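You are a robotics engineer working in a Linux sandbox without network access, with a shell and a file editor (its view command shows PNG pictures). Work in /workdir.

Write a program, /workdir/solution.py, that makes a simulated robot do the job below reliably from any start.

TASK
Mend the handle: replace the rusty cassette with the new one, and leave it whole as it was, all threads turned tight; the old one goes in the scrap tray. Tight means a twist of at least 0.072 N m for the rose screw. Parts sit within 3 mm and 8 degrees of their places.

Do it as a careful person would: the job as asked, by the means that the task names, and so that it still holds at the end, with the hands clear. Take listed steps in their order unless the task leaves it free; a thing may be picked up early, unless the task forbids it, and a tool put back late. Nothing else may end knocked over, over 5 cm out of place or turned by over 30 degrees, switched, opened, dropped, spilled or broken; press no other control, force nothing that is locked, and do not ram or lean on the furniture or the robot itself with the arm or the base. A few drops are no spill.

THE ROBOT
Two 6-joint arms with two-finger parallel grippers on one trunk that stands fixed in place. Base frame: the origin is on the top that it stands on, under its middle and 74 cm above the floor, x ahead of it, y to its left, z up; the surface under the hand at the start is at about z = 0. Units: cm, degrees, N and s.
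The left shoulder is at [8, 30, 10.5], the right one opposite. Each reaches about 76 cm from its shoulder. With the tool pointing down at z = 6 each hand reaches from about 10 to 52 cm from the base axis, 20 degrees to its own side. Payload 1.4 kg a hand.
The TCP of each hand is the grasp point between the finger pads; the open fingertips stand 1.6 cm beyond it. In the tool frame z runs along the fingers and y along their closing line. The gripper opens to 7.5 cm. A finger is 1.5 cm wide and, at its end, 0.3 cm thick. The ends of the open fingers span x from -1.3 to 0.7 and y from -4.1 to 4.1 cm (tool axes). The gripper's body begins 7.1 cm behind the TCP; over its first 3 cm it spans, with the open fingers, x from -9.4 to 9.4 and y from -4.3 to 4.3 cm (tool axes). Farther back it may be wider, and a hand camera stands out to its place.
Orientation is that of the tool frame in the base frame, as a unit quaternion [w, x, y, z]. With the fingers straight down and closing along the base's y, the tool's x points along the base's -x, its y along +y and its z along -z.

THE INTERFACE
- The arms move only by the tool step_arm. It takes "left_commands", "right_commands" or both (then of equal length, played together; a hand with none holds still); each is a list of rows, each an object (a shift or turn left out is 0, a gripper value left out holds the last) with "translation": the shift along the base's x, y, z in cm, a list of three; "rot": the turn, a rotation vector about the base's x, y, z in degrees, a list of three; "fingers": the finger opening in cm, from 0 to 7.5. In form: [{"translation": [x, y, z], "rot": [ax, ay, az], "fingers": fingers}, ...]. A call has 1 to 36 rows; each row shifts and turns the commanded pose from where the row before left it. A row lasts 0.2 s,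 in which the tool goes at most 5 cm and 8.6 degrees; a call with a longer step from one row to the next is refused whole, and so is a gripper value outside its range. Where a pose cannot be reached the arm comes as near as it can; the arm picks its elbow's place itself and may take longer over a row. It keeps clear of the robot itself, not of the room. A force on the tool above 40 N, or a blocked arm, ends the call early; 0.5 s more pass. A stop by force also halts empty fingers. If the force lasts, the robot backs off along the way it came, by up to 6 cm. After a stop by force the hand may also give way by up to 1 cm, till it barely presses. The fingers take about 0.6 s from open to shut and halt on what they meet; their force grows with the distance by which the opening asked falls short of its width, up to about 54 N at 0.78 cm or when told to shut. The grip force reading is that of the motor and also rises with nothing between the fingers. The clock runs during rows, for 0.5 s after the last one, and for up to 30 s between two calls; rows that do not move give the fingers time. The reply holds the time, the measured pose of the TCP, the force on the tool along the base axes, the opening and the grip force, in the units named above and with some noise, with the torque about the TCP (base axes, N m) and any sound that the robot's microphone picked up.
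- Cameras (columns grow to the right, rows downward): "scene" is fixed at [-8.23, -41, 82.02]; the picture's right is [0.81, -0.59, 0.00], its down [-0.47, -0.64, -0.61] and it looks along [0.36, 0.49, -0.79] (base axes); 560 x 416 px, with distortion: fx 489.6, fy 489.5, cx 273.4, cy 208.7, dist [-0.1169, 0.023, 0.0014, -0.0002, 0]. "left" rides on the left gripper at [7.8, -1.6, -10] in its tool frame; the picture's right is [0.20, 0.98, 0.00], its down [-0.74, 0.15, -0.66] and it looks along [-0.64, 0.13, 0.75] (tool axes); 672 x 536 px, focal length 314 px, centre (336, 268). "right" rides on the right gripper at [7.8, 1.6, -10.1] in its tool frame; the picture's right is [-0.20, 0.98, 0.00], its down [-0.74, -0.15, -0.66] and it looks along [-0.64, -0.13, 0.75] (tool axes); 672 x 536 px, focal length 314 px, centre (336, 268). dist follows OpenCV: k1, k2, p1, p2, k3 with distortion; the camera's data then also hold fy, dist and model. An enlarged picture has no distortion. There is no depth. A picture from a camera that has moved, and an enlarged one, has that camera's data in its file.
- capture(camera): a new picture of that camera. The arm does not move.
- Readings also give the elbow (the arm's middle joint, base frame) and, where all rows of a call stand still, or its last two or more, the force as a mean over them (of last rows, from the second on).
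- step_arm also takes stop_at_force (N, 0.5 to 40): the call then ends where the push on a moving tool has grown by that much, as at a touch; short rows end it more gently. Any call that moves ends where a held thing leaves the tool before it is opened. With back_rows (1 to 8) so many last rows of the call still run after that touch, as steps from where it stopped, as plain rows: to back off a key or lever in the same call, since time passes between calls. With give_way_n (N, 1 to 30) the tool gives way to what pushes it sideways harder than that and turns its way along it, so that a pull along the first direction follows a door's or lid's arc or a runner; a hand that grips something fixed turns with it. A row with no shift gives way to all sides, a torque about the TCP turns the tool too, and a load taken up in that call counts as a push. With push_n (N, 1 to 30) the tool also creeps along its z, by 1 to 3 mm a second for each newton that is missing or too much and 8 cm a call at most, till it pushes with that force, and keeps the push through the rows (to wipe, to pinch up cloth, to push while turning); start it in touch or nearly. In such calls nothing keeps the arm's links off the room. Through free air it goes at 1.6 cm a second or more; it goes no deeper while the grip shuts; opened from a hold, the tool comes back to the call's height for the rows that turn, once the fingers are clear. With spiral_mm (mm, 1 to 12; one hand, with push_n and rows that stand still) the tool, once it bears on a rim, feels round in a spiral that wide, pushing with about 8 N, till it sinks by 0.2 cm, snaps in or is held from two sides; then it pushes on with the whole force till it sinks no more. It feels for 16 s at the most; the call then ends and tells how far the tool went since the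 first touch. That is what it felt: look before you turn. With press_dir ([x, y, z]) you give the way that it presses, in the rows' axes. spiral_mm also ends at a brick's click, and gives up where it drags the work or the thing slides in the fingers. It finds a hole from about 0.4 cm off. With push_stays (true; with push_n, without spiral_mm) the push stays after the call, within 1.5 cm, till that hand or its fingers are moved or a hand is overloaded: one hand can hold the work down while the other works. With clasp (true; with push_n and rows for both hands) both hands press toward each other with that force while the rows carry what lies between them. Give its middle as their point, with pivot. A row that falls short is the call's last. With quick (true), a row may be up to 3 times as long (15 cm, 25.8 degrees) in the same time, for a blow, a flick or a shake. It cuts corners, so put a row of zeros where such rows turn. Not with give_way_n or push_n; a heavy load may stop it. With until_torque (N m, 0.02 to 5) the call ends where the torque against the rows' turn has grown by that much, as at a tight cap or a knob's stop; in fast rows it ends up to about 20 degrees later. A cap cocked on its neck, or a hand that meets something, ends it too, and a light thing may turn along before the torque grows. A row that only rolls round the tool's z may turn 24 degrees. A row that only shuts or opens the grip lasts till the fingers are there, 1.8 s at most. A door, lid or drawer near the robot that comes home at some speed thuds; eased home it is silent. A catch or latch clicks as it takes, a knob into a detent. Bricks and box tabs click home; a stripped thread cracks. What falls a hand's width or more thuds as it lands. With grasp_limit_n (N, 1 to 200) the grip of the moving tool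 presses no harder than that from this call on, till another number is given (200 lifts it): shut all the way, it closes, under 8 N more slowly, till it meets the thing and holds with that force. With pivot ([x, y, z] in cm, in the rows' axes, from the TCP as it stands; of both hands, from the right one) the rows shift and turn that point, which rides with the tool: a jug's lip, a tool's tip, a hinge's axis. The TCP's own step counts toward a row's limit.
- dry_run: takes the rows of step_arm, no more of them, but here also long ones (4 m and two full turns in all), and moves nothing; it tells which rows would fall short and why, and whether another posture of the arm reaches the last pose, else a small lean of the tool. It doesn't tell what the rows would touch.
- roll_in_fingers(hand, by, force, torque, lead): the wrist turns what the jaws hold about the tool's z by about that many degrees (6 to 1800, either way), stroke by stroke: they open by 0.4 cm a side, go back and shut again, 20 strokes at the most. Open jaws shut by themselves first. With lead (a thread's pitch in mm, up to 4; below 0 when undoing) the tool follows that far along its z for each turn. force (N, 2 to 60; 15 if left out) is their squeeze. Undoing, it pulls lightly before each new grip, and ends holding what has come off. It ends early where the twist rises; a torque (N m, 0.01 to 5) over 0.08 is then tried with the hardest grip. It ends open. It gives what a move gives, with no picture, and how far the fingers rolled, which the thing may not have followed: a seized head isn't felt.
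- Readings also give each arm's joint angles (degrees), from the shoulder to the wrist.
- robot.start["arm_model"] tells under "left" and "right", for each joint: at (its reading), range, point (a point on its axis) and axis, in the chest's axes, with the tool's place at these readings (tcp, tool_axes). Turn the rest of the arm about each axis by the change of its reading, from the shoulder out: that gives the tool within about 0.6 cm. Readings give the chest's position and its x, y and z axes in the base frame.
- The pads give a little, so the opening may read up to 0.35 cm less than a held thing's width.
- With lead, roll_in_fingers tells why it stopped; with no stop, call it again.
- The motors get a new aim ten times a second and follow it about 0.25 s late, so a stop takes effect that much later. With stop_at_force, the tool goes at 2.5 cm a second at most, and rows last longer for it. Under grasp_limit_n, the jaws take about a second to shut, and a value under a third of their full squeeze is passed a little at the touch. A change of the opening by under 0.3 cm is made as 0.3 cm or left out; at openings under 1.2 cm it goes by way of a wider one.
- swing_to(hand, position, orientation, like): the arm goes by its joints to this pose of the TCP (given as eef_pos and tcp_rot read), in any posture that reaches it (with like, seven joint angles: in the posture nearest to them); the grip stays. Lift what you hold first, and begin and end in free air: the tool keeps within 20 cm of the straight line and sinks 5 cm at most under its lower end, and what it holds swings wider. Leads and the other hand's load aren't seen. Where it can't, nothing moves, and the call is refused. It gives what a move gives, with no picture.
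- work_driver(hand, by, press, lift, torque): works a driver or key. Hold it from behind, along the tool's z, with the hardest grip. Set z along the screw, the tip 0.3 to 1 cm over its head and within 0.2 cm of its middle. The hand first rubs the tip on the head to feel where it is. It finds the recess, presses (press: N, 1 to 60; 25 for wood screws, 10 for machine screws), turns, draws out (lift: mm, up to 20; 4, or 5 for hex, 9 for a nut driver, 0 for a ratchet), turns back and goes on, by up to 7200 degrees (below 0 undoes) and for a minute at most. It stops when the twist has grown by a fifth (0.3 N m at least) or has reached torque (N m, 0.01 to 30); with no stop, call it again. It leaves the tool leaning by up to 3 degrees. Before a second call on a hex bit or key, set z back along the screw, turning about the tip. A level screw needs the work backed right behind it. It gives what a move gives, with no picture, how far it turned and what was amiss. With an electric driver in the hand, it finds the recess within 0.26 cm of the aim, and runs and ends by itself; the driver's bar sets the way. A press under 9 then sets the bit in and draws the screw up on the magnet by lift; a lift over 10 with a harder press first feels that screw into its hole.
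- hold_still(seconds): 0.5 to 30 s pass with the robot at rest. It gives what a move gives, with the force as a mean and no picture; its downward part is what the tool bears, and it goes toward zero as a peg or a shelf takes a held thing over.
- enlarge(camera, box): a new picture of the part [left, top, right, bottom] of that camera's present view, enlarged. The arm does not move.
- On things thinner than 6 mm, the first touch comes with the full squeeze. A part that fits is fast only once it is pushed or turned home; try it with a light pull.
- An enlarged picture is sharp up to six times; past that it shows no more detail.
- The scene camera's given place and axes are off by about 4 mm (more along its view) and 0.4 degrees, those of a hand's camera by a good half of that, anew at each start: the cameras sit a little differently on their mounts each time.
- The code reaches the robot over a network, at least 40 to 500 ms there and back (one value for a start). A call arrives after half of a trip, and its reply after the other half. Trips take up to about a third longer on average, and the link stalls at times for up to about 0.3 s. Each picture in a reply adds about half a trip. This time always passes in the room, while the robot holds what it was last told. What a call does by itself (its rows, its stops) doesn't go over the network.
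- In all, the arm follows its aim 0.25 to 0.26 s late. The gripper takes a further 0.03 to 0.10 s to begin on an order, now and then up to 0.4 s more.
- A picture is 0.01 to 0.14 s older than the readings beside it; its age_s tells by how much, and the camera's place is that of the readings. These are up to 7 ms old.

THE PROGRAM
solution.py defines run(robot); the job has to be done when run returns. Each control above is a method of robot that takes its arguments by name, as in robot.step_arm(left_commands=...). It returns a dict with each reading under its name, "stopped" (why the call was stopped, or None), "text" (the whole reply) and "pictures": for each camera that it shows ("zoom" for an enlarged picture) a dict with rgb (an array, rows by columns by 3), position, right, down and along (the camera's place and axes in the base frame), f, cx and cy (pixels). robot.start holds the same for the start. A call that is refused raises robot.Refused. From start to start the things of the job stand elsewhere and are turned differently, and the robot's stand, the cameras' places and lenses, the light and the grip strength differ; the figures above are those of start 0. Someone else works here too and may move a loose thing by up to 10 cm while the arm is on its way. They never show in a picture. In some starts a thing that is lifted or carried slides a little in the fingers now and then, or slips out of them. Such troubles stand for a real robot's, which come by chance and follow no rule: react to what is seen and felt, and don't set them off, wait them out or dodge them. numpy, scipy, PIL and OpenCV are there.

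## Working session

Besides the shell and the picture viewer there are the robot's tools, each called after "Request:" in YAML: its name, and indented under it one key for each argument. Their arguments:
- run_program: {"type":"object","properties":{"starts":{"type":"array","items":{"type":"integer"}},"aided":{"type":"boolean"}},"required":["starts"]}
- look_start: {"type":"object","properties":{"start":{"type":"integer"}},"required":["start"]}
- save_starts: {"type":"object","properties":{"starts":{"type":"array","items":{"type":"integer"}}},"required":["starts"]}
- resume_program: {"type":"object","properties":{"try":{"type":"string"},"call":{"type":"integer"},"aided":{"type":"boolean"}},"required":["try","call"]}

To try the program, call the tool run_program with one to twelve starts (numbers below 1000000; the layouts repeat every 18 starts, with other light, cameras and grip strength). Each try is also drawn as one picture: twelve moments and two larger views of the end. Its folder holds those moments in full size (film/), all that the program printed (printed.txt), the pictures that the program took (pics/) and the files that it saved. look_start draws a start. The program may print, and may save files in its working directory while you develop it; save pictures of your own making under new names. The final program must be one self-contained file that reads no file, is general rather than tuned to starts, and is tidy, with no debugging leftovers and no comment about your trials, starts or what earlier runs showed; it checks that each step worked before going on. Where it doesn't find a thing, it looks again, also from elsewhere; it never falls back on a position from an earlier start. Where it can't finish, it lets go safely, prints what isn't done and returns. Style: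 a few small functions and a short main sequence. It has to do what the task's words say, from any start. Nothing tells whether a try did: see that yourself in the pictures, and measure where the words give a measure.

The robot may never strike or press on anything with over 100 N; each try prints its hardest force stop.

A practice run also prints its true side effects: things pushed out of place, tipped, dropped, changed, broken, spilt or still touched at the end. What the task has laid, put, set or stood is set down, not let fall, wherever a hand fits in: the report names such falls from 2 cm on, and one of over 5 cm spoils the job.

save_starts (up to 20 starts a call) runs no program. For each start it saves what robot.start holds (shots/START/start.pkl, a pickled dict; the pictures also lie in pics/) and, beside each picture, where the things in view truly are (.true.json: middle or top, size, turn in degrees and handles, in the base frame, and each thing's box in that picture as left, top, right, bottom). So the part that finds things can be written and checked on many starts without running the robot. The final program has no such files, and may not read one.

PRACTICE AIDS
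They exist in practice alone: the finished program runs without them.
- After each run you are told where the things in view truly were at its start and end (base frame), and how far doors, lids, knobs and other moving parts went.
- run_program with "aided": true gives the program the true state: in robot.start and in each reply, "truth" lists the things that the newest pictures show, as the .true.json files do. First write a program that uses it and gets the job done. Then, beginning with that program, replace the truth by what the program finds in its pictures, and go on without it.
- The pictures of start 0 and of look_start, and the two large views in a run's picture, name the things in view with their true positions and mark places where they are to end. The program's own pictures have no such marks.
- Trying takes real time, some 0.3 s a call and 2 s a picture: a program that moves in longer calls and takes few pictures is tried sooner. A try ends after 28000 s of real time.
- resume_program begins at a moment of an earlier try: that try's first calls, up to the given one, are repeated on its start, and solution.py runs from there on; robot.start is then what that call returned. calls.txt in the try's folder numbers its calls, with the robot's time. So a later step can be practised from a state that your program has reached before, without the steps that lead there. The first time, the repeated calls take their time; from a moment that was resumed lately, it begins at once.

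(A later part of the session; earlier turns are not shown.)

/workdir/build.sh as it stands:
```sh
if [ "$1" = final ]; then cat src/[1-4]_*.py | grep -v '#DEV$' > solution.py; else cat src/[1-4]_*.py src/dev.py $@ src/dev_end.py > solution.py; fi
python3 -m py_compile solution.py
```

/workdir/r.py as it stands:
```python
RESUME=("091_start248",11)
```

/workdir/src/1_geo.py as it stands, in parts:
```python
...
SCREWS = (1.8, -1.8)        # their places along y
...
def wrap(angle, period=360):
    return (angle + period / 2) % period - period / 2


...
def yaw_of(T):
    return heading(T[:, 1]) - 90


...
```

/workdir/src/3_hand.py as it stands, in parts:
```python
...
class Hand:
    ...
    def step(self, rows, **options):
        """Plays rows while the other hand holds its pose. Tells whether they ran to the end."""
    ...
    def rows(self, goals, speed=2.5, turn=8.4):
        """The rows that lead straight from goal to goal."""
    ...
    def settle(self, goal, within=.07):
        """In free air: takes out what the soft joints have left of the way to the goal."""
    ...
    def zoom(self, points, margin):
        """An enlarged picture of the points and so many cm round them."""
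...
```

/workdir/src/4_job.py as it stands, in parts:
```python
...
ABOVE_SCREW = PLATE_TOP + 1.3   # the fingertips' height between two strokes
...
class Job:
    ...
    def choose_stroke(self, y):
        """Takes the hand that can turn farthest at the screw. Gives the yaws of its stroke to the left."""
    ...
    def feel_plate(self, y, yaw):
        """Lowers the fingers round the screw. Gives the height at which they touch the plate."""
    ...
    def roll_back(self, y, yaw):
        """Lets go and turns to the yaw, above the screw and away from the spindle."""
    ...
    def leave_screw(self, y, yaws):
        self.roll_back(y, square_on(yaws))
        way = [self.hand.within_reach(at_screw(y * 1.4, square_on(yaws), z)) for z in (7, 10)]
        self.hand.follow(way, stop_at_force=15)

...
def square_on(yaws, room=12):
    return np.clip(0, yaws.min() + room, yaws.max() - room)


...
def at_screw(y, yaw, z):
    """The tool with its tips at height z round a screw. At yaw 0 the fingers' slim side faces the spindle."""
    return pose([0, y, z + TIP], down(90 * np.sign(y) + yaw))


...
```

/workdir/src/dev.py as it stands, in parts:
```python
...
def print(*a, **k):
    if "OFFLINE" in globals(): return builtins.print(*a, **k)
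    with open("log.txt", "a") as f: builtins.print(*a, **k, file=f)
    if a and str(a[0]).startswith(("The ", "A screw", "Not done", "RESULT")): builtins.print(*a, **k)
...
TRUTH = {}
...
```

```bash
cd /workdir; python3 - <<'E'
import glob,re
for f in sorted(glob.glob('runs/094*/log.txt')):
    s=open(f).read(); out=[]
    for blk in re.split(r'=== STEP',s):
        if not re.match(r' 1[23] ',blk): continue
        tw=[]; 
        for l in blk.split('\n'):
            m=re.search(r'\] (-?[\d.]+) (-?[\d.]+) (-?[\d.]+)$',l)
            if m and not l.startswith('   stop') and 'door' not in l: tw.append(m[1])
            if 'stop:' in l and 'torque' in l: tw.append('S')
        out.append(' '.join(tw[-9:]))
    print(f[14:17],' || '.join(out))
E
awk '/=== STEP 12/{f=1} /=== STEP 13/{f=0} f' runs/094_start262/log.txt | tail -22 | cut -c1-200
```

```text
262 -0.01 0.0 -0.02 0.06 S 0.04 S -0.04 0.04 || 0.0 -0.01 0.03 0.02 S -0.05 S 0.02 0.06
263 0.02 0.04 0.0 0.05 S -0.06 S 0.0 0.09 || -0.01 -0.02 0.04 0.02 S 0.04 S -0.07 0.07
264 0.05 0.02 0.03 0.01 S -0.04 S -0.08 0.06 || 0.0 0.03 0.04 0.07 S -0.06 S -0.01 0.1
265 -0.01 0.05 0.01 0.04 S 0.0 S -0.06 0.09 || 0.03 -0.02 0.03 0.03 S -0.03 S -0.06 0.0
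266 0.0 0.0 0.04 -0.03 S -0.01 S -0.02 0.13 || 0.04 0.01 0.05 -0.04 S -0.02 S -0.06 0.12
267 -0.03 0.02 0.0 0.01 S -0.04 S -0.04 0.07 || 0.03 0.02 0.04 -0.01 S -0.01 S 0.01 0.06
268 0.02 0.01 -0.01 0.02 S -0.01 S -0.06 0.07 || 0.0 -0.04 0.01 -0.02 S -0.02 S -0.06 0.07
269 0.02 0.0 0.02 0.03 S -0.04 S -0.05 -0.03 || 0.0 -0.06 -0.01 0.05 S -0.06 S -0.02 0.14
270 0.0 0.03 0.03 0.01 S -0.05 S -0.02 0.11 || -0.03 0.02 -0.01 0.05 S -0.03 S -0.03 0.08
271 
272 0.01 0.02 0.02 -0.01 S -0.03 S -0.07 0.05 || -0.02 0.01 0.02 0.06 S -0.06 S -0.05 0.09
273 0.03 0.02 0.02 0.0 S 0.01 S 0.0 0.08 || 0.02 -0.01 -0.02 -0.05 S -0.04 S -0.04 0.04
  | back [ 0.03 -0.07  0.03] [0.9 2.1 1.1]     [ 0.12 -0.1   0.2 ] 5.71 [-2.  -0.1  1. ] 0.02 0.73 693.6
  | back [-0.04 -0.03 -0.07] [0.5 0.7 0.5]     [ 0.19 -0.09 -0.  ] 5.71 [ 0.3  1.3 -1. ] -0.01 0.76 699.6
  | back [ 0.06  0.09 -0.11] [ 0.8  0.6 -0.6]     [ 0.11 -0.07  0.13] 5.71 [2.1 1.4 0.5] 0.02 0.73 705.8
  | back [ 0.06  0.05 -0.07] [0.4 0.7 0.5]     [ 0.15 -0.08  0.  ] 5.71 [-0.6  0.4 -4. ] 0.02 0.76 711.8
  | back [ 0.1  -0.06 -0.04] [0.8 1.8 1.1]     [ 0.06 -0.07  0.11] 5.71 [0.9 0.2 4.1] -0.02 0.73 718.0
  | back [ 0.04 -0.07 -0.12] [0.2 1.1 0.9]     [ 0.09 -0.05  0.11] 5.71 [1.3 1.5 2.3] -0.04 0.73 724.4
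  | back [ 0.04 -0.01  0.02] [-0.1  0.8  0.8]     [ 0.1  -0.05  0.03] 5.69 [0.  0.1 2.2] 0.0 0.73 730.6
  | back [ 0.08 -0.03 -0.09] [-0.5  1.  -0.2]     [ 0.1  -0.06  0.05] 5.65 [1.3 1.2 0.3] 0.03 0.73 736.9
  | back [-0.03  0.07 -0.11] [-0.8 -0.2 -0.3]     [ 0.17 -0.03  0.03] 5.62 [0.6 1.4 2.6] 0.01 0.73 742.9
  | back [ 0.15 -0.11  0.04] [-0.2  0.1  0.4]     [ 0.03 -0.07  0.17] 5.59 [0.6 1.  4. ] -0.04 0.73 749.1
  | back [ 0.14  0.   -0.01] [ 0.4  0.  -0.8]     [ 0.07 -0.06  0.13] 5.56 [0.1 1.  1.1] -0.01 0.73 755.5
  | back [ 0.11 -0.1  -0.04] [-1.   0.6 -0.2]     [ 0.07 -0.03  0.13] 5.53 [0.4 0.4 4.1] 0.0 0.73 761.5
  | back [0.23 0.05 0.06] [ 0.4  0.3 -0.6]     [0.07 0.04 0.02] 5.49 [1.5 1.  4.6] -0.02 0.73 769.9
  | back [-0.22 -0.11 -0.05] [0.3 0.6 0.3]   door right 4 of 4 0.5 [0.01 0.   0.  ] [-0.1   0.04  0.03]
     [ 0.14 -0.06  0.08] 5.46 [-0.4  1.1  1.3] 0.06 0.73 784.4
  | back [-0.06  0.07 -0.04] [0.2 0.8 1. ]   stop: stopped in row 11 (right hand): the torque grew by the amount asked; the command [-0.1   1.54  7.29]
     [-0.1  -0.26  0.23] 5.46 [ 1.2 -0.7 -0.8] 0.04 0.73 793.0
  | back [ 0.01 -0.01  0.04] [-0.2 -0.4 -1.4]   stop: stopped in row 3 (right hand): the torque grew by the amount asked; the commande [0.03 1.89 7.18]
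     [0.03 0.09 0.12] 5.46 [-1.   1.3  2.5] -0.04 0.73 798.5
  | back [-0.01 -0.02 -0.13] [0.3 0.1 0.3]     [ 0.11 -0.    0.03] 5.46 [1.6 1.7 1.1] 0.04 0.73 806.2
  | back [-0.07 -0.02 -0.03] [0.9 0.8 0.2]   door right 4 of 4 1.8 [-0.01  0.07 -0.01] [0.12 0.03 0.14]
HEADS 5.7 [array([ 0.03, -0.02,  0.  ]), array([ 0.32, -0.11,  0.  ])]
```

```bash
cd /workdir; grep -h "=== STEP 14" runs/094_start26[259]/log.txt; cat > x11.py <<'E'
def EXPERIMENT(job, *a, **k):
    TRUTH["start"] = TRUTH.get("start") or None
    for y in SCREWS:
        yaws = job.choose_stroke(y); hand = job.hand
        level = job.feel_plate(y, square_on(yaws)); y0 = square_on(yaws, 30)
        for way in (-1, 1):
            job.roll_back(y, y0)
            hand.step(hand.rows([at_screw(y, y0, level + .05)], .8) + [{}, {"fingers": 0}, {}, {}])
            out = []
            for i in range(10):
                hand.step(hand.rows([at_screw(y, y0 + way * 3 * i, level + .05)]) + [{}, {}, {}])
                t = hand.twist
                if i % 3 == 0:
                    hand.zoom([0, y, 5.5], 1.5)
                    sc = [x for x in TRUTH["now"] if x["name"] == "rose screw"]
                    sc = min(sc, key=lambda x: abs(x["centre"][1] - job.origin[1] - y))["yaw"] if sc else None
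                    out.append(f"[{sc} r{wrap(yaw_of(hand.tool) - 90 * np.sign(y) - y0):.0f}]")
                out.append(f"{t:.2f}")
            print("RESULT", y, way, " ".join(out), hand.reply.get(hand.side + "_finger_force"))
        job.leave_screw(y, yaws)
E
echo 'RESUME=("094_start269",14)' > r.py; sh build.sh r.py x11.py
```

```text
=== STEP 14 bring after call 524 t 993.7
=== STEP 14 bring after call 497 t 977.8
=== STEP 14 bring after call 551 t 1088.2
```

Request:
resume_program:
  try: "094_start269"
  call: 551
  aided: true

```text
start 269: the program ran to its end; ended at 1216 s after 90 calls; force stops 0; side effects: none; picture: runs/095_start269/film.png
truly, at the start (base frame, cm): new cassette middle [27.1, -38.9, 0.5], turned 119.0 degrees; rose cover middle [33.0, -17.5, 4.8], turned -90.0 degrees; door lever middle [33.0, -12.6, 8.1], turned -90.0 degrees; handle scrap top [50.7, 11.6, 0.4], turned -58.0 degrees; door handle leaflet middle [61.9, -22.7, 13.3], turned -106.0 degrees; scrap tray middle [50.7, 11.6, 1.1], turned -58.0 degrees; cross screwdriver middle [22.3, 1.5, 1.5], turned -106.0 degrees
truly, at the end (base frame, cm): new cassette middle [33.0, -17.5, 4.0], turned 90.0 degrees; rose plate middle [33.0, -17.5, 4.9], turned -90.0 degrees; rose screw middle [33.0, -15.7, 4.3], turned -44.0 degrees; rose screw middle [33.0, -19.3, 4.3], turned -8.0 degrees; rose cover middle [29.1, -10.4, 4.8], turned -60.0 degrees; door lever middle [27.5, -20.8, 2.8], turned -91.0 degrees; rusty cassette middle [49.7, 11.9, 0.9], turned -60.0 degrees; handle scrap top [50.7, 11.6, 0.4], turned -58.0 degrees; cross screwdriver middle [22.3, 1.5, 1.5], turned -106.0 degrees; door handle leaflet middle [61.9, -22.7, 13.3],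 turned -106.0 degrees; scrap tray middle [50.7, 11.6, 1.1], turned -58.0 degrees
RESULT 1.8 -1 [-55.0 r-0] 0.06 0.11 0.09 [-57.0 r-8] 0.08 0.08 0.06 [-57.0 r-17] 0.02 0.04 0.01 [-57.0 r-27] 0.00 53.8
RESULT 1.8 1 [-57.0 r-0] 0.03 -0.03 -0.04 [-56.0 r8] -0.01 -0.03 -0.02 [-52.0 r17] -0.07 -0.05 -0.05 [-45.0 r26] -0.07 53.7
RESULT -1.8 -1 [-9.0 r-0] -0.02 -0.03 0.05 [-10.0 r-8] 0.13 0.05 0.09 [-12.0 r-17] 0.06 0.05 0.08 [-13.0 r-26] 0.05 54.5
RESULT -1.8 1 [-13.0 r-0] 0.02 -0.07 -0.04 [-11.0 r8] -0.03 -0.06 -0.04 [-10.0 r17] -0.07 -0.03 -0.05 [-8.0 r26] -0.02 53.5
RESULT CRASH SystemError() 1216.1
```

```bash
cd /workdir; cat > x11.py <<'E'
def EXPERIMENT(job, *a, **k):
    y = SCREWS[0]
    yaws = job.choose_stroke(y); hand = job.hand
    level = job.feel_plate(y, square_on(yaws)); y0 = square_on(yaws, 30)
    def truth():
        hand.zoom([0, y, 5.5], 1.5)
        sc = [x for x in TRUTH["now"] if x["name"] == "rose screw"]
        return min(sc, key=lambda x: abs(x["centre"][1] - job.origin[1] - y))["yaw"] if sc else None
    def twist(n=5):
        t = [hand.twist]
        for _ in range(n - 1):
            hand.step([{}]); t.append(hand.twist)
        return np.mean(t)
    def sweep(way, shut, step=4, count=13):
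        a = y0 - way * 24
        job.roll_back(y, a)
        if shut: hand.step(hand.rows([at_screw(y, a, level + .05)], .8) + [{}, {"fingers": 0}, {}, {}])
        out = []
        for i in range(count):
            hand.step(hand.rows([at_screw(y, a + way * step * i, level + .05 if shut else ABOVE_SCREW)]) + [{}, {}])
            t = twist()
            out.append(f"{truth() if shut else ''}:{1000 * t:.0f}")
        print("RESULT", way, shut, " ".join(out))
    sweep(-1, False, 8, 7); sweep(1, False, 8, 7)
    print("RESULT", list(hand.reply.keys()))
    sweep(1, True); sweep(1, True); sweep(1, True, 12, 5)
    for _ in range(4): sweep(-1, True)
    job.leave_screw(y, yaws)
E
sh build.sh r.py x11.py
```

```text
(no output)
```

Request:
resume_program:
  try: "094_start269"
  call: 551
  aided: true

```text
start 269: the program ran to its end; ended at 1643 s after 604 calls; force stops 0; side effects: none; picture: runs/096_start269/film.png
truly, at the start (base frame, cm): new cassette middle [27.1, -38.9, 0.5], turned 119.0 degrees; rose cover middle [33.0, -17.5, 4.8], turned -90.0 degrees; door lever middle [33.0, -12.6, 8.1], turned -90.0 degrees; handle scrap top [50.7, 11.6, 0.4], turned -58.0 degrees; door handle leaflet middle [61.9, -22.7, 13.3], turned -106.0 degrees; scrap tray middle [50.7, 11.6, 1.1], turned -58.0 degrees; cross screwdriver middle [22.3, 1.5, 1.5], turned -106.0 degrees
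truly, at the end (base frame, cm): new cassette middle [33.0, -17.5, 4.0], turned 90.0 degrees; rose plate middle [33.0, -17.5, 4.9], turned -91.0 degrees; rose screw middle [33.0, -15.7, 4.3], turned -55.0 degrees; rose screw middle [33.0, -19.3, 4.3], turned -8.0 degrees; rose cover middle [29.1, -10.4, 4.8], turned -60.0 degrees; door lever middle [27.5, -20.8, 2.8], turned -91.0 degrees; rusty cassette middle [49.7, 11.9, 0.9], turned -60.0 degrees; handle scrap top [50.7, 11.6, 0.4], turned -58.0 degrees; cross screwdriver middle [22.3, 1.5, 1.5], turned -106.0 degrees; door handle leaflet middle [61.9, -22.7, 13.3], turned -106.0 degrees; scrap tray middle [50.7, 11.6, 1.1], turned -58.0 degrees
RESULT -1 False :2 :20 :0 :4 :0 :16 :-24
RESULT 1 False :-10 :-12 :16 :6 :-10 :6 :-6
RESULT ['stopped', 'text', 'time_s', 'left_eef_pos', 'left_tcp_rot', 'left_force', 'left_mean force', 'left_moment', 'left_grip_width', 'left_finger_force', 'left_joint angles', 'left_elbow', 'right_eef_pos', 'right_tcp_rot', 'right_force', 'right_mean force', 'right_moment', 'right_grip_width', 'right_finger_force', 'right_joint angles', 'right_elbow', "left joints allow a turn about the tool's z of", "right joints allow a turn about the tool's z of", 'chest position', 'chest axes', 'truth', 'pictures']
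RESULT 1 True -55.0:12 -55.0:-12 -55.0:-20 -55.0:-18 -55.0:-22 -55.0:-10 -55.0:2 -55.0:-8 -55.0:0 -55.0:-4 -55.0:-10 -55.0:2 -55.0:-14
RESULT 1 True -55.0:-20 -52.0:-32 -48.0:-22 -44.0:-32 -40.0:-32 -36.0:-32 -32.0:-4 -27.0:-36 -23.0:-26 -19.0:-22 -15.0:-24 -10.0:-34 -5.0:-14
RESULT 1 True -5.0:0 7.0:-16 19.0:-20 32.0:-20 45.0:-16
RESULT -1 True 46.0:0 43.0:10 39.0:-4 36.0:-2 32.0:6 29.0:4 25.0:-2 22.0:10 18.0:-26 14.0:2 10.0:0 6.0:4 3.0:18
RESULT -1 True 3.0:-18 -1.0:8 -5.0:22 -8.0:18 -12.0:2 -16.0:34 -20.0:6 -24.0:2 -28.0:26 -31.0:4 -35.0:18 -38.0:28 -40.0:28
RESULT -1 True -40.0:22 -42.0:52 -45.0:68 -46.0:56 -46.0:62 -47.0:46 -47.0:58 -47.0:54 -48.0:66 -49.0:84 -49.0:70 -49.0:52 -49.0:50
RESULT -1 True -49.0:-22 -49.0:6 -49.0:16 -50.0:52 -51.0:72 -52.0:66 -53.0:74 -54.0:66 -55.0:70 -55.0:52 -55.0:12 -55.0:12 -55.0:8
RESULT CRASH SystemError() 1643.3
```

```bash
cd /workdir; cat > x11.py <<'E'
def EXPERIMENT(job, *a, **k):
    y = SCREWS[0]
    yaws = job.choose_stroke(y); hand = job.hand
    level = job.feel_plate(y, square_on(yaws)); y0 = square_on(yaws, 36)
    def truth():
        hand.zoom([0, y, 5.5], 1.5)
        sc = [x for x in TRUTH["now"] if x["name"] == "rose screw"]
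        return min(sc, key=lambda x: abs(x["centre"][1] - job.origin[1] - y))["yaw"] if sc else None
    def go(way, pace, dz=.05, **o):
        a = y0 - way * 35
        job.roll_back(y, a); hand.settle(at_screw(y, a, ABOVE_SCREW))
        hand.step(hand.rows([at_screw(y, a, level + dz)], .8) + [{}, {"fingers": 0}, {}, {}])
        w = hand.width
        hand.step(hand.rows([at_screw(y, a + way * b, level + dz) for b in np.arange(pace, 70.1, pace)], turn=25) + [{}], **o)
        r = wrap(yaw_of(hand.tool) - 90 * np.sign(y) - a)
        return f"{truth()}({'S' if hand.stopped else ''}{r:.0f},w{w:.2f},t{hand.twist:.2f})"
    print("RESULT start", truth(), "loosen", go(1, 7), go(1, 7))
    for thr in (.03, .05, .07, .09, .11, .13, .16, .2):
        out = []
        for _ in range(3):
            out.append(go(-1, 2, until_torque=thr))
            if hand.stopped: break
        print("RESULT", thr, *out)
    print("RESULT slow", *[go(-1, 2) for _ in range(3)])
    print("RESULT 8", *[go(-1, 7) for _ in range(3)])
    print("RESULT 23", *[go(-1, 23, quick=True) for _ in range(4)])
    print("RESULT low", *[go(-1, 7, -.1) for _ in range(3)])
    for thr in (.03, .05, .07, .09, .11, .13, .16, .2):
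        print("RESULT undo", thr, go(1, 2, until_torque=thr))
        if not hand.stopped: break
    job.leave_screw(y, yaws)
E
sh build.sh r.py x11.py
```

```text
(no output)
```

Request:
resume_program:
  try: "094_start269"
  call: 551
  aided: true

```text
start 269: the program ran to its end; ended at 1488 s after 200 calls; force stops 0; side effects: none; picture: runs/097_start269/film.png
truly, at the start (base frame, cm): new cassette middle [27.1, -38.9, 0.5], turned 119.0 degrees; rose cover middle [33.0, -17.5, 4.8], turned -90.0 degrees; door lever middle [33.0, -12.6, 8.1], turned -90.0 degrees; handle scrap top [50.7, 11.6, 0.4], turned -58.0 degrees; door handle leaflet middle [61.9, -22.7, 13.3], turned -106.0 degrees; scrap tray middle [50.7, 11.6, 1.1], turned -58.0 degrees; cross screwdriver middle [22.3, 1.5, 1.5], turned -106.0 degrees
truly, at the end (base frame, cm): new cassette middle [33.0, -17.5, 4.0], turned 90.0 degrees; rose plate middle [33.0, -17.5, 4.9], turned -91.0 degrees; rose screw middle [33.0, -15.7, 4.3], turned -64.0 degrees; rose screw middle [33.0, -19.3, 4.3], turned -8.0 degrees; rose cover middle [29.1, -10.4, 4.8], turned -60.0 degrees; door lever middle [27.5, -20.8, 2.8], turned -91.0 degrees; rusty cassette middle [49.7, 11.9, 0.9], turned -60.0 degrees; handle scrap top [50.7, 11.6, 0.4], turned -58.0 degrees; cross screwdriver middle [22.3, 1.5, 1.5], turned -106.0 degrees; door handle leaflet middle [61.9, -22.7, 13.3], turned -106.0 degrees; scrap tray middle [50.7, 11.6, 1.1], turned -58.0 degrees
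RESULT start -55.0 loosen 4.0(70,w0.74,t-0.04) 72.0(70,w0.74,t0.00)
RESULT 0.03 -2.0(-69,w0.74,t-0.02) -32.0(S-36,w0.74,t0.01)
RESULT 0.05 -36.0(S-4,w0.77,t0.00)
RESULT 0.07 -37.0(S-8,w0.74,t-0.02)
RESULT 0.09 -40.0(S-11,w0.74,t0.04)
RESULT 0.11 -43.0(S-14,w0.74,t0.02)
RESULT 0.13 -45.0(S-17,w0.74,t0.02)
RESULT 0.16 -50.0(S-25,w0.74,t0.03)
RESULT 0.2 -57.0(-69,w0.74,t0.11) -64.0(-69,w0.77,t0.03) -70.0(-69,w0.77,t0.00)
RESULT slow -73.0(-69,w0.74,t0.02) -75.0(-69,w0.74,t0.09) -78.0(-69,w0.74,t0.07)
RESULT 8 -78.0(-69,w0.74,t0.03) -79.0(-69,w0.77,t0.08) -80.0(-69,w0.74,t0.12)
RESULT 23 -80.0(-68,w0.74,t0.11) -81.0(-68,w0.70,t0.13) -81.0(-68,w0.74,t0.10) -82.0(-68,w0.77,t0.07)
RESULT low -82.0(-69,w0.77,t0.03) -83.0(-69,w0.77,t0.06) -83.0(-69,w0.77,t0.06)
RESULT undo 0.03 -83.0(S1,w0.74,t0.06)
RESULT undo 0.05 -83.0(S1,w0.74,t0.08)
RESULT undo 0.07 -83.0(S2,w0.74,t0.07)
RESULT undo 0.09 -81.0(S18,w0.74,t0.05)
RESULT undo 0.11 -79.0(S21,w0.74,t0.02)
RESULT undo 0.13 -76.0(S25,w0.74,t0.00)
RESULT undo 0.16 -64.0(69,w0.74,t-0.02)
RESULT CRASH SystemError() 1487.8
```

```bash
cd /workdir; sh build.sh
```

```text
(no output)
```

Request:
run_program:
  starts: [274,275,276,277,278,279,280,281,282,283,284,285]

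```text
start 274: the program ran to its end; ended at 1180 s after 655 calls; force stops 0; side effects: none; picture: runs/098_start274/film.png
truly, at the start (base frame, cm): new cassette middle [13.8, -6.8, 0.5], turned -51.0 degrees; rose cover middle [28.0, -2.5, 4.8], turned -90.0 degrees; door lever middle [28.0, 2.4, 8.1], turned -90.0 degrees; handle scrap top [36.3, 20.9, 0.4], turned -111.0 degrees; scrap tray middle [36.3, 20.9, 1.1], turned -111.0 degrees; cross screwdriver middle [21.3, 31.2, 1.5], turned -109.0 degrees; door handle leaflet middle [57.9, 0.4, 13.3], turned -80.0 degrees
truly, at the end (base frame, cm): new cassette middle [28.0, -2.5, 4.0], turned -90.0 degrees; rose plate middle [28.0, -2.5, 4.9], turned -91.0 degrees; rose screw middle [28.0, -0.7, 4.3], turned 10.0 degrees; rose screw middle [28.0, -4.3, 4.3], turned -69.0 degrees; rose cover middle [28.0, -2.5, 4.8], turned -90.0 degrees; door lever middle [28.0, 2.4, 8.1], turned -90.0 degrees; rusty cassette middle [35.3, 21.4, 0.9], turned -120.0 degrees; handle scrap top [36.3, 21.1, 0.4], turned -111.0 degrees; cross screwdriver middle [21.3, 31.2, 1.5], turned -109.0 degrees; scrap tray middle [36.3, 21.1, 1.1], turned -111.0 degrees
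The cover: it is not where it was.
RESULT ended 1180.3

start 275: the program ran to its end; ended at 1092 s after 559 calls; force stops 0; side effects: none; picture: runs/098_start275/film.png
truly, at the start (base frame, cm): new cassette middle [19.7, -23.1, 0.5], turned -162.0 degrees; rose cover middle [33.0, -7.5, 4.8], turned -90.0 degrees; door lever middle [33.0, -2.6, 8.1], turned -90.0 degrees; handle scrap top [46.1, 24.4, 0.4], turned -105.0 degrees; scrap tray middle [46.1, 24.4, 1.1], turned -105.0 degrees; cross screwdriver middle [20.1, 12.4, 1.5], turned -58.0 degrees; door handle leaflet middle [65.0, -11.7, 13.3], turned -97.0 degrees
truly, at the end (base frame, cm): rose cover middle [33.0, -7.5, 4.8], turned -90.0 degrees; door lever middle [32.9, -2.6, 8.1], turned -89.0 degrees; rusty cassette middle [45.0, 24.5, 0.9], turned -30.0 degrees; handle scrap top [46.1, 24.4, 0.4], turned -105.0 degrees; scrap tray middle [46.1, 24.4, 1.1], turned -105.0 degrees; cross screwdriver middle [20.1, 12.4, 1.5], turned -58.0 degrees
RESULT ended 1091.7

start 276: the program ran to its end; ended at 1113 s after 568 calls; force stops 0; side effects: none; picture: runs/098_start276/film.png
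truly, at the start (base frame, cm): new cassette middle [45.7, -30.2, 0.5], turned 122.0 degrees; rose cover middle [33.0, -7.5, 4.8], turned -90.0 degrees; door lever middle [33.0, -2.6, 8.1], turned -90.0 degrees; handle scrap top [47.9, 10.0, 0.4], turned -84.0 degrees; cross screwdriver middle [21.7, 20.5, 1.5], turned -128.0 degrees; scrap tray middle [47.9, 10.0, 1.1], turned -84.0 degrees; door handle leaflet middle [68.7, -3.9, 13.3], turned -92.0 degrees
truly, at the end (base frame, cm): rose cover middle [33.0, -7.5, 4.8], turned -90.0 degrees; door lever middle [33.1, -2.6, 8.1], turned -91.0 degrees; rusty cassette middle [47.3, 10.7, 0.9], turned -60.0 degrees; handle scrap top [48.0, 10.0, 0.4], turned -84.0 degrees; cross screwdriver middle [21.7, 20.5, 1.5], turned -128.0 degrees; scrap tray middle [48.0, 10.0, 1.1], turned -84.0 degrees
RESULT ended 1112.9

start 277: the program ran to its end; ended at 1239 s after 604 calls; force stops 0; side effects: none; picture: runs/098_start277/film.png
truly, at the start (base frame, cm): new cassette middle [17.6, -20.1, 0.5], turned 5.0 degrees; rose cover middle [33.0, -7.5, 4.8], turned -90.0 degrees; door lever middle [33.0, -2.6, 8.1], turned -90.0 degrees; handle scrap top [45.1, 23.2, 0.4], turned -109.0 degrees; scrap tray middle [45.1, 23.2, 1.1], turned -109.0 degrees; cross screwdriver middle [18.9, 16.7, 1.5], turned -115.0 degrees; door handle leaflet middle [64.3, -7.8, 13.3], turned -86.0 degrees
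truly, at the end (base frame, cm): rose cover middle [33.0, -7.5, 4.8], turned -90.0 degrees; door lever middle [33.0, -2.6, 8.1], turned -90.0 degrees; rusty cassette middle [44.4, 23.1, 0.9], turned -30.0 degrees; handle scrap top [45.1, 23.2, 0.4], turned -109.0 degrees; cross screwdriver middle [18.9, 16.7, 1.5], turned -115.0 degrees; scrap tray middle [45.1, 23.2, 1.1], turned -109.0 degrees
The cover: it has slid in the fingers.
RESULT ended 1239.0

start 278: the program ran to its end; ended at 958 s after 614 calls; force stops 0; side effects: none; picture: runs/098_start278/film.png
truly, at the start (base frame, cm): new cassette middle [29.6, -14.8, 0.5], turned 86.0 degrees; rose cover middle [28.0, -2.5, 4.8], turned -90.0 degrees; door lever middle [28.0, 2.4, 8.1], turned -90.0 degrees; handle scrap top [40.9, 28.2, 0.4], turned -97.0 degrees; scrap tray middle [40.9, 28.2, 1.1], turned -97.0 degrees; cross screwdriver middle [20.7, 29.5, 1.5], turned -122.0 degrees; door handle leaflet middle [61.0, 2.5, 13.3], turned -98.0 degrees
truly, at the end (base frame, cm): new cassette middle [28.0, -2.5, 4.0], turned 90.0 degrees; rose plate middle [21.6, 12.0, 3.9], turned -135.0 degrees; rose screw middle [22.9, 13.2, 3.3], turned -49.0 degrees; rose screw middle [23.7, -2.4, 4.7], turned 89.0 degrees; rose cover middle [28.1, 9.3, 4.8], turned -120.0 degrees; door lever middle [22.5, -5.6, 2.8], turned -90.0 degrees; rusty cassette middle [39.4, 28.4, 0.9], turned -60.0 degrees; handle scrap top [40.9, 28.2, 0.4], turned -97.0 degrees; cross screwdriver middle [20.7, 29.5, 1.5], turned -122.0 degrees; scrap tray middle [40.9, 28.2, 1.1], turned -97.0 degrees
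The plate: it has slipped out of the fingers.
The plate: a screw has missed its thread.
Not done, as the screws do not hang rightly in the plate: fit the plate, tighten the first screw, tighten the second screw, press on the cover, press on the lever.
RESULT ended 957.8

start 279: the program ran to its end; ended at 1092 s after 589 calls; force stops 0; side effects: none; picture: runs/098_start279/film.png
truly, at the start (base frame, cm): new cassette middle [31.0, -16.8, 0.5], turned 157.0 degrees; rose cover middle [33.0, -7.5, 4.8], turned -90.0 degrees; door lever middle [33.0, -2.6, 8.1], turned -90.0 degrees; handle scrap top [41.6, 19.9, 0.4], turned -116.0 degrees; scrap tray middle [41.6, 19.9, 1.1], turned -116.0 degrees; cross screwdriver middle [26.9, 26.5, 1.5], turned -66.0 degrees; door handle leaflet middle [61.3, 6.0, 13.3], turned -90.0 degrees
truly, at the end (base frame, cm): new cassette middle [33.0, -7.5, 4.0], turned -90.0 degrees; rose plate middle [33.0, -7.5, 4.9], turned 90.0 degrees; rose screw middle [33.0, -9.3, 4.3], turned -104.0 degrees; rose screw middle [33.0, -5.7, 4.3], turned 85.0 degrees; rose cover middle [33.0, -7.5, 4.8], turned -90.0 degrees; door lever middle [33.0, -2.6, 8.1], turned -90.0 degrees; rusty cassette middle [40.9, 20.1, 0.9], turned -60.0 degrees; handle scrap top [41.6, 19.9, 0.4], turned -116.0 degrees; cross screwdriver middle [26.9, 26.5, 1.5], turned -66.0 degrees; scrap tray middle [41.6, 19.9, 1.1], turned -116.0 degrees
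The new cassette: it has slid in the fingers.
RESULT ended 1091.7

start 280: the program ran to its end; ended at 1133 s after 589 calls; force stops 0; side effects: none; picture: runs/098_start280/film.png
truly, at the start (base frame, cm): new cassette middle [16.9, -7.6, 0.5], turned 165.0 degrees; rose cover middle [33.0, -12.5, 4.8], turned -90.0 degrees; door lever middle [33.0, -7.6, 8.1], turned -90.0 degrees; handle scrap top [43.0, 19.4, 0.4], turned -69.0 degrees; scrap tray middle [43.0, 19.4, 1.1], turned -69.0 degrees; cross screwdriver middle [26.5, 20.7, 1.5], turned -103.0 degrees; door handle leaflet middle [64.8, -12.9, 13.3], turned -83.0 degrees
truly, at the end (base frame, cm): rose cover middle [33.0, -12.5, 4.8], turned -90.0 degrees; door lever middle [33.1, -7.6, 8.1], turned -91.0 degrees; rusty cassette middle [42.2, 19.6, 0.9], turned -30.0 degrees; handle scrap top [43.0, 19.4, 0.4], turned -69.0 degrees; cross screwdriver middle [26.5, 20.7, 1.5], turned -103.0 degrees; scrap tray middle [43.0, 19.4, 1.1], turned -69.0 degrees
The rusty cassette: the left hand was stopped on its way.
The lever: the right hand was stopped on its way.
RESULT ended 1133.2

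start 281: the program ran to its end; ended at 1084 s after 517 calls; force stops 0; side effects: none; picture: runs/098_start281/film.png
truly, at the start (base frame, cm): new cassette middle [18.8, -15.7, 0.5], turned 123.0 degrees; rose cover middle [28.0, -2.5, 4.8], turned -90.0 degrees; door lever middle [28.0, 2.4, 8.1], turned -90.0 degrees; handle scrap top [36.3, 30.4, 0.4], turned -90.0 degrees; scrap tray middle [36.3, 30.4, 1.1], turned -90.0 degrees; cross screwdriver middle [20.8, 21.8, 1.5], turned -56.0 degrees; door handle leaflet middle [60.0, -3.4, 13.3], turned -94.0 degrees
truly, at the end (base frame, cm): new cassette middle [28.0, -2.5, 4.0], turned 90.0 degrees; rose plate middle [28.0, -2.5, 4.9], turned -90.0 degrees; rose screw middle [28.0, -0.7, 4.3], turned 16.0 degrees; rose screw middle [28.0, -4.3, 4.3], turned 4.0 degrees; rose cover middle [28.0, -2.5, 4.8], turned -90.0 degrees; door lever middle [28.0, 2.4, 8.1], turned -90.0 degrees; rusty cassette middle [35.4, 30.4, 0.9], turned -90.0 degrees; handle scrap top [36.3, 30.4, 0.4], turned -90.0 degrees; scrap tray middle [36.3, 30.4, 1.1], turned -90.0 degrees; cross screwdriver middle [20.8, 21.8, 1.5], turned -56.0 degrees
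RESULT ended 1083.4

start 282: the program ran to its end; ended at 1012 s after 572 calls; force stops 0; side effects: none; picture: runs/098_start282/film.png
truly, at the start (base frame, cm): new cassette middle [32.7, -25.4, 0.5], turned -123.0 degrees; rose cover middle [23.0, -22.5, 4.8], turned -90.0 degrees; door lever middle [23.0, -17.6, 8.1], turned -90.0 degrees; handle scrap top [33.5, 0.7, 0.4], turned -90.0 degrees; door handle leaflet middle [57.0, -5.0, 13.3], turned -84.0 degrees; scrap tray middle [33.5, 0.7, 1.1], turned -90.0 degrees; cross screwdriver middle [15.1, 4.8, 1.5], turned -84.0 degrees
truly, at the end (base frame, cm): new cassette middle [23.0, -22.5, 4.0], turned -90.0 degrees; rose cover middle [23.0, -22.5, 4.8], turned -90.0 degrees; door lever middle [23.0, -17.6, 8.1], turned -90.0 degrees; rusty cassette middle [32.9, 0.3, 0.9], turned -60.0 degrees; handle scrap top [33.2, 0.9, 0.4], turned -90.0 degrees; cross screwdriver middle [15.1, 4.8, 1.5], turned -84.0 degrees
The lever: the right hand was stopped on its way.
RESULT ended 1012.0

start 283: the program ran to its end; ended at 308 s after 180 calls; force stops 0; side effects: none; picture: runs/098_start283/film.png
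truly, at the start (base frame, cm): new cassette middle [19.1, -21.5, 0.5], turned -31.0 degrees; rose cover middle [33.0, -17.5, 4.8], turned -90.0 degrees; door lever middle [33.0, -12.6, 8.1], turned -90.0 degrees; handle scrap top [41.1, 14.9, 0.4], turned -70.0 degrees; scrap tray middle [41.1, 14.9, 1.1], turned -70.0 degrees; cross screwdriver middle [25.4, 8.9, 1.5], turned -102.0 degrees; door handle leaflet middle [64.3, -5.1, 13.3], turned -91.0 degrees
truly, at the end (base frame, cm): new cassette middle [19.1, -21.5, 0.5], turned -31.0 degrees; rose plate middle [33.0, -17.5, 4.9], turned -90.0 degrees; rose cover middle [29.5, -11.0, 4.8], turned -60.0 degrees; door lever middle [39.5, -21.3, 2.8], turned -90.0 degrees; rusty cassette middle [33.0, -17.5, 4.0], turned -90.0 degrees; scrap tray middle [41.1, 14.9, 1.1], turned -70.0 degrees; cross screwdriver middle [25.4, 8.9, 1.5], turned -102.0 degrees
A screw: the fingers have lost the screw.
A screw: the fingers have lost the screw.
A screw: the fingers have lost the screw.
Not done, as a screw could not be turned: undo the first screw, undo the second screw, lift off the plate, scrap the rusty cassette, fit the new cassette, fit the plate, tighten the first screw, tighten the second screw, press on the cover, press on the lever.
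RESULT ended 307.7

start 284: the program ran to its end; ended at 1042 s after 545 calls; force stops 0; side effects: none; picture: runs/098_start284/film.png
truly, at the start (base frame, cm): new cassette middle [28.7, -20.9, 0.5], turned 159.0 degrees; rose cover middle [33.0, -7.5, 4.8], turned -90.0 degrees; door lever middle [33.0, -2.6, 8.1], turned -90.0 degrees; handle scrap top [45.5, 25.9, 0.4], turned -67.0 degrees; scrap tray middle [45.5, 25.9, 1.1], turned -67.0 degrees; cross screwdriver middle [31.9, 19.5, 1.5], turned -93.0 degrees; door handle leaflet middle [67.8, 1.9, 13.3], turned -96.0 degrees
truly, at the end (base frame, cm): new cassette middle [33.0, -7.5, 4.0], turned 90.0 degrees; rose plate middle [33.0, -7.5, 4.9], turned -91.0 degrees; rose screw middle [33.0, -5.7, 4.3], turned 38.0 degrees; rose screw middle [33.0, -9.3, 4.3], turned -150.0 degrees; rose cover middle [33.0, -7.5, 4.8], turned -90.0 degrees; door lever middle [33.0, -2.6, 8.1], turned -90.0 degrees; rusty cassette middle [44.7, 25.9, 0.9], turned 60.0 degrees; handle scrap top [45.5, 25.9, 0.4], turned -67.0 degrees; cross screwdriver middle [31.9, 19.5, 1.5], turned -93.0 degrees; scrap tray middle [45.5, 25.9, 1.1], turned -67.0 degrees
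RESULT ended 1042.0

start 285: the program ran to its end; ended at 1067 s after 554 calls; force stops 0; side effects: none; picture: runs/098_start285/film.png
truly, at the start (base frame, cm): new cassette middle [33.9, -24.7, 0.5], turned -72.0 degrees; rose cover middle [28.0, -2.5, 4.8], turned -90.0 degrees; door lever middle [28.0, 2.4, 8.1], turned -90.0 degrees; handle scrap top [41.0, 29.5, 0.4], turned -63.0 degrees; scrap tray middle [41.0, 29.5, 1.1], turned -63.0 degrees; cross screwdriver middle [21.2, 32.2, 1.5], turned -122.0 degrees; door handle leaflet middle [57.2, -4.7, 13.3], turned -95.0 degrees
truly, at the end (base frame, cm): new cassette middle [28.0, -2.5, 4.0], turned -90.0 degrees; rose plate middle [28.0, -2.5, 4.9], turned -90.0 degrees; rose screw middle [28.0, -0.7, 4.3], turned 15.0 degrees; rose cover middle [28.0, -2.5, 4.8], turned -90.0 degrees; door lever middle [28.0, 2.4, 8.1], turned -90.0 degrees; rusty cassette middle [40.1, 29.6, 0.9], turned -30.0 degrees; handle scrap top [41.0, 29.5, 0.4], turned -63.0 degrees; cross screwdriver middle [21.2, 32.2, 1.5], turned -122.0 degrees; scrap tray middle [41.0, 29.5, 1.1], turned -63.0 degrees
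The lever: it has slid in the fingers.
RESULT ended 1067.1
```

```bash
cd /workdir; awk '/=== STEP 6/{f=1} f' runs/098_start283/log.txt | cut -c1-210 | head -60; grep "tips left" runs/098_start283/log.txt
```

```text
=== STEP 6 tries after call 94 t 147.8
SCREW 1.8 right -88.0 48.0 147.8 call 94
   door right 2 of 3 10.0 [-0.03 -0.12 -0.11] [-0.49 -0.01  0.19]
   stop: stopped in row 9 (right hand): the force on the tool changed by as much as was a [-0.07  1.73  6.83]
   touch [-0.3 -0.2  0.7] [-0.07  1.73  6.83]
  | back [-0.11  0.1  -0.01] [-0.6  0.8  0.4]   door right 3 of 3 3.1 [ 0.03 -0.04  0.11] [ 0.19 -0.09 -0.03]
     [-0.46 -0.19  0.37] 5.23 [-2.2  1.3 10.1] 0.0 0.0 174.8
  | back [-0.05  0.1  -0.04] [2.  0.4 0.5]   door right 3 of 3 2.6 [ 0.01 -0.03 -0.01] [-0.06 -0.02  0.01]
     [-0.34 -0.24  0.37] 5.23 [-1.6  0.7 10. ] 0.01 0.0 185.2
  | back [-0.07  0.01 -0.07] [-0.2  0.5  0.1]   door right 3 of 3 0.5 [-0.   -0.01  0.01] [ 0.02 -0.01 -0.01]
     [-0.36 -0.17  0.39] 5.23 [-1.9  2.   9.9] -0.01 0.0 195.6
A screw: the fingers have lost the screw.
SCREW 1.8 right -88.0 56.0 199.6 call 123
   door right 3 of 3 9.5 [ 0.   -0.13 -0.  ] [-0.44 -0.08  0.11]
   stop: stopped in row 7 (right hand): the force on the tool changed by as much as was a [-0.1   1.78  6.9 ]
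   touch [-0.6 -0.8  2.2] [-0.1   1.78  6.9 ]
  | back [ 0.08  0.03 -0.04] [-0.3  0.1  0.1]   door right 3 of 3 0.4 [0.02 0.01 0.03] [ 0.07 -0.06 -0.03]
     [-0.23 -0.14  0.32] 5.3 [0.9 1.  6.1] 0.01 0.0 220.6
  | back [-0.   -0.04 -0.01] [ 1.2  1.  -0.6]   door right 3 of 3 1.0 [-0.    0.02  0.  ] [ 0.01 -0.02  0.03]
     [-0.23 -0.1   0.32] 5.3 [0.2 0.6 5.3] 0.01 0.0 227.4
  | back [-0.06  0.14  0.02] [ 0.4  0.4 -0.7]   door right 3 of 3 3.0 [-0.04  0.01  0.  ] [0.02 0.02 0.04]
     [-0.26 -0.12  0.3 ] 5.3 [-3.   0.9  8.2] -0.03 0.0 240.8
A screw: the fingers have lost the screw.
SCREW 1.8 right -88.0 48.0 244.9 call 147
   door right 3 of 3 9.3 [ 0.   -0.13 -0.02] [-0.43 -0.06  0.08]
   stop: stopped in row 9 (right hand): the force on the tool changed by as much as was a [0.01 1.9  6.86]
   touch [-0.1  0.9  1.7] [0.01 1.9  6.86]
  | back [ 0.1   0.19 -0.02] [0.4 0.6 0.1]   door right 3 of 3 0.9 [ 0.03 -0.03  0.04] [ 0.07 -0.08 -0.04]
     [-0.48 -0.22  0.31] 5.26 [-4.2  1.9 15.2] -0.11 0.0 274.1
  | back [ 0.12 -0.06 -0.01] [ 0.3 -0.1  0.1]   door right 3 of 3 7.8 [ 0.04 -0.05  0.01] [-0.04 -0.06 -0.06]
     [-0.39 -0.18  0.36] 5.26 [-1.6  0.9 10.3] 0.01 0.0 284.6
  | back [-0.02  0.01 -0.12] [0.6 0.4 0.9]   door right 3 of 3 2.1 [-0.03  0.02 -0.  ] [0.02 0.   0.03]
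     [-0.24 -0.24  0.35] 5.26 [-0.9  1.5 11. ] 0.0 0.0 293.7
A screw: the fingers have lost the screw.
Not done, as a screw could not be turned: undo the first screw, undo the second screw, lift off the plate, scrap the rusty cassette, fit the new cassette, fit the plate, tighten the first screw, tighten the sec
RESULT ended 307.7
   tips left [] [ 0.05 -0.05 -0.07  0.23  0.04 -0.1 ]
   tips left [-1] [-0.69  0.17  0.12  0.15 -0.02  0.06]
```

```bash
cd /workdir; awk '/=== STEP 8/{f=1} f' runs/098_start278/log.txt | grep -E "^(The |Not|   hang|   pushed|   own|=== |HEADS|PLAN|   to|   stop|   lifted|   HEARD|   gripped|   turn)" | cut -c1-170 | head -70
```

```text
PLAN plate left yaw -165 lean 0 440.1 call 199
   gripped 4.86 [-0.11  0.06  0.19] [0.01 0.01 0.05]
   turn 3 read [-0.26 -0.26 -0.18] bend [ 0.01 -0.02 -0.02 -0.05 -0.09  0.  ] turn [ 0.74 -0.35  0.39] [-1.8  0.5 -2.1]
   turn 3 read [-0.26 -0.29 -0.1 ] bend [ 0.03 -0.02 -0.02 -0.05 -0.08  0.02] turn [ 0.29 -0.53  0.13] [-1.6 -0.2 -0.1]
   turn 3 read [-0.27 -0.32 -0.1 ] bend [ 0.03 -0.01 -0.01 -0.03 -0.04  0.02] turn [-0.4  -0.07 -0.09] [-1.7  1.2 -0.6]
   turn 3 read [-0.29 -0.31 -0.21] bend [ 0.04 -0.01 -0.04 -0.02 -0.06  0.07] turn [-0.1   0.33  0.1 ] [ 0.9 -1.4 -0.1]
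   turn 3 read [-0.26 -0.28 -0.22] bend [ 0.02 -0.02 -0.03 -0.04 -0.1   0.02] turn [ 0.28  0.31 -0.07] [-0.7 -1.4 -0.1]
   turn 3 read [-0.23 -0.29 -0.15] bend [ 0.02 -0.03 -0.02 -0.07 -0.1   0.  ] turn [-0.29 -0.47  0.04] [-1.9 -1.2 -1.1]
   stop: stopped in row 5 (left hand): the held thing left the tool; the commanded pose i [ 0.    0.02 10.84]
   lifted 0.0 [-1.3  0.9 -0.6] [ 0.02  0.06 -0.04]
The plate: it has slipped out of the fingers.
PLAN plate left yaw -165 lean 0 477.8 call 233
   gripped 4.88 [ 0.22 -0.26 -0.22] [-0.02 -0.02  0.06]
   turn 3 read [-0.25 -0.28 -0.14] bend [ 0.04 -0.02 -0.03 -0.05 -0.13  0.  ] turn [ 1.17 -0.57  0.41] [-0.9 -2.3 -0.2]
   turn 3 read [-0.28 -0.3  -0.07] bend [ 0.05 -0.03 -0.03 -0.08 -0.12 -0.01] turn [ 0.07 -0.12  0.18] [ 0.  -0.2 -0.6]
   lifted 4.86 [-0.4  0.8 -1.2] [-0.12  0.01  0.14]
   to [-6.44 14.44  3.5 ] -225 yaw -30 502.3 call 250
   stop: stopped in row 7 (left hand): the force on the tool changed by as much as was as [-6.65 14.42  5.35]
=== STEP 9 bring after call 262 t 522.8
PLAN rusty cassette left yaw -30 lean 0 522.8 call 262
   gripped 4.73 [-0.15  0.11  0.12] [-0.04 -0.04 -0.  ]
   lifted 4.73 [-0.8  2.2 -1.4] [-0.15 -0.06 -0.07]
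   to [11.05 30.9   0.4 ] 30 yaw 0 537.6 call 273
=== STEP 10 bring after call 286 t 556.9
PLAN new cassette right yaw 71 lean 0 556.9 call 286
   gripped 4.75 [ 0.11  0.2  -0.08] [ 0.05 -0.04  0.07]
   lifted 4.75 [ 0.1 -0.1 -0.4] [-0.07 -0.08  0.09]
   to [0.  0.  3.5] 0 yaw 75 576.7 call 298
=== STEP 11 mount_plate after call 310 t 591.8
   hang [0. 0.] [0.   0.01] [-0.    0.18]
PLAN plate left yaw -30 lean 0 601.8 call 316
   gripped 4.86 [-0.09  0.07 -0.07] [ 0.01 -0.05  0.01]
   lifted 4.86 [ 0.7  1.2 -2. ] [ 0.02 -0.06  0.01]
   to [0.  0.  4.5] -180 yaw 15 612.7 call 324
   own [-0.03 -0.02] [-0.06  0.01] yaw 0.4 amiss 0.63
   turn 4 read [0.17 0.24 2.04] bend [ 0.13  0.1   0.05  0.18 -0.23  0.15] turn [-0.64  0.79 -0.05] [1.8 1.1 0.1]
   turn 4 read [0.22 0.27 1.9 ] bend [ 0.1   0.08  0.01  0.2  -0.22  0.12] turn [-0.21  0.14  0.1 ] [ 1.1 -1.1 -0.1]
   turn 4 read [0.2  0.25 1.83] bend [ 0.14  0.1   0.03  0.19 -0.25  0.15] turn [-0.31  0.15  0.07] [1.2 0.1 0.2]
   turn 4 read [0.22 0.28 1.81] bend [ 0.12  0.11  0.03  0.19 -0.21  0.09] turn [ 0.06 -0.06 -0.23] [ 1.7 -0.1 -0.7]
   own [-0.02  0.  ] [-0.04  0.02] yaw 0.4 amiss 0.92
   turn 4 read [0.21 0.21 1.14] bend [ 0.17  0.12  0.05  0.22 -0.22  0.15] turn [ 0.05 -0.16 -0.26] [ 1.7  1.2 -0.2]
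   stop: stopped in row 2 (left hand): the force on the tool changed by as much as was as [-0.14 -0.05  6.43]
HEADS 6.2 [array([-0.49, -0.18,  0.  ]), array([0.03, 0.  , 0.  ])]
The plate: a screw has missed its thread.
PLAN plate left yaw -165 lean 0 644.6 call 354
   gripped 4.86 [ 0.37 -0.24  0.03] [ 0.03 -0.02  0.  ]
   turn 2 read [0.16 0.23 0.01] bend [ 0.09  0.03 -0.2   0.18 -0.15  0.19] turn [0.08 0.48 0.  ] [ 0.7  1.9 -0.3]
   turn 2 read [0.16 0.2  0.03] bend [ 0.08  0.04 -0.25  0.19 -0.15  0.16] turn [-0.15  0.34  0.02] [ 1.   1.3 -1.6]
   turn 3 read [0.19 0.22 0.01] bend [ 0.23  0.11 -0.15  0.37 -0.11  0.16] turn [-0.61 -0.2  -0.22] [-0.1  3.  -1.4]
   turn 2 read [0.16 0.21 0.02] bend [ 0.07  0.05 -0.27  0.24 -0.15  0.16] turn [ 0.27  0.28 -0.32] [ 1.  -1.   0.1]
   turn 2 read [ 0.17  0.22 -0.  ] bend [ 0.08  0.04 -0.25  0.22 -0.18  0.15] turn [0.33 0.08 0.03] [ 0.9  0.4 -1.1]
   turn 2 read [0.16 0.21 0.03] bend [ 0.07  0.05 -0.27  0.23 -0.14  0.15] turn [-0.12 -0.14  0.03] [ 0.1  1.8 -0.9]
   lifted 4.86 [-0.4 -0.1 -1. ] [ 0.08 -0.09  0.13]
   to [-6.44 14.44  3.5 ] -45 yaw -30 673.1 call 378
   hang [ 0.   -0.01] [-0.22  0.04] [3.45 2.81]
   pushed 1.67 nan [nan nan] [-0.06  0.03  0.02]
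   hang [ 0.02 -0.01] [-0.23  0.04] [3.98 2.89]
   pushed 1.67 nan [nan nan] [-0.07 -0.04  0.03]
   hang [ 0.01 -0.01] [-0.22  0.05] [3.71 2.85]
   pushed 1.67 nan [nan nan] [-0.05 -0.07 -0.07]
   hang [ 0.02 -0.01] [-0.22  0.04] [3.71 2.67]
   pushed 1.67 nan [nan nan] [ 0.03 -0.03 -0.05]
   hang [ 0.01 -0.01] [-0.22  0.04] [3.71 2.85]
   pushed 1.67 nan [nan nan] [-0.04 -0.03  0.03]
   hang [ 0.02 -0.01] [-0.23  0.05] [3.98 2.89]
   pushed 1.67 nan [nan nan] [-0.07 -0.04 -0.04]
   hang [ 0.02 -0.01] [-0.22  0.05] [3.84 2.77]
   pushed 1.67 nan [nan nan] [ 0.03 -0.05  0.02]
   hang [-0.01 -0.01] [-0.21  0.04] [3.31 2.9 ]
   pushed 1.67 nan [nan nan] [-0.02  0.02  0.  ]
```

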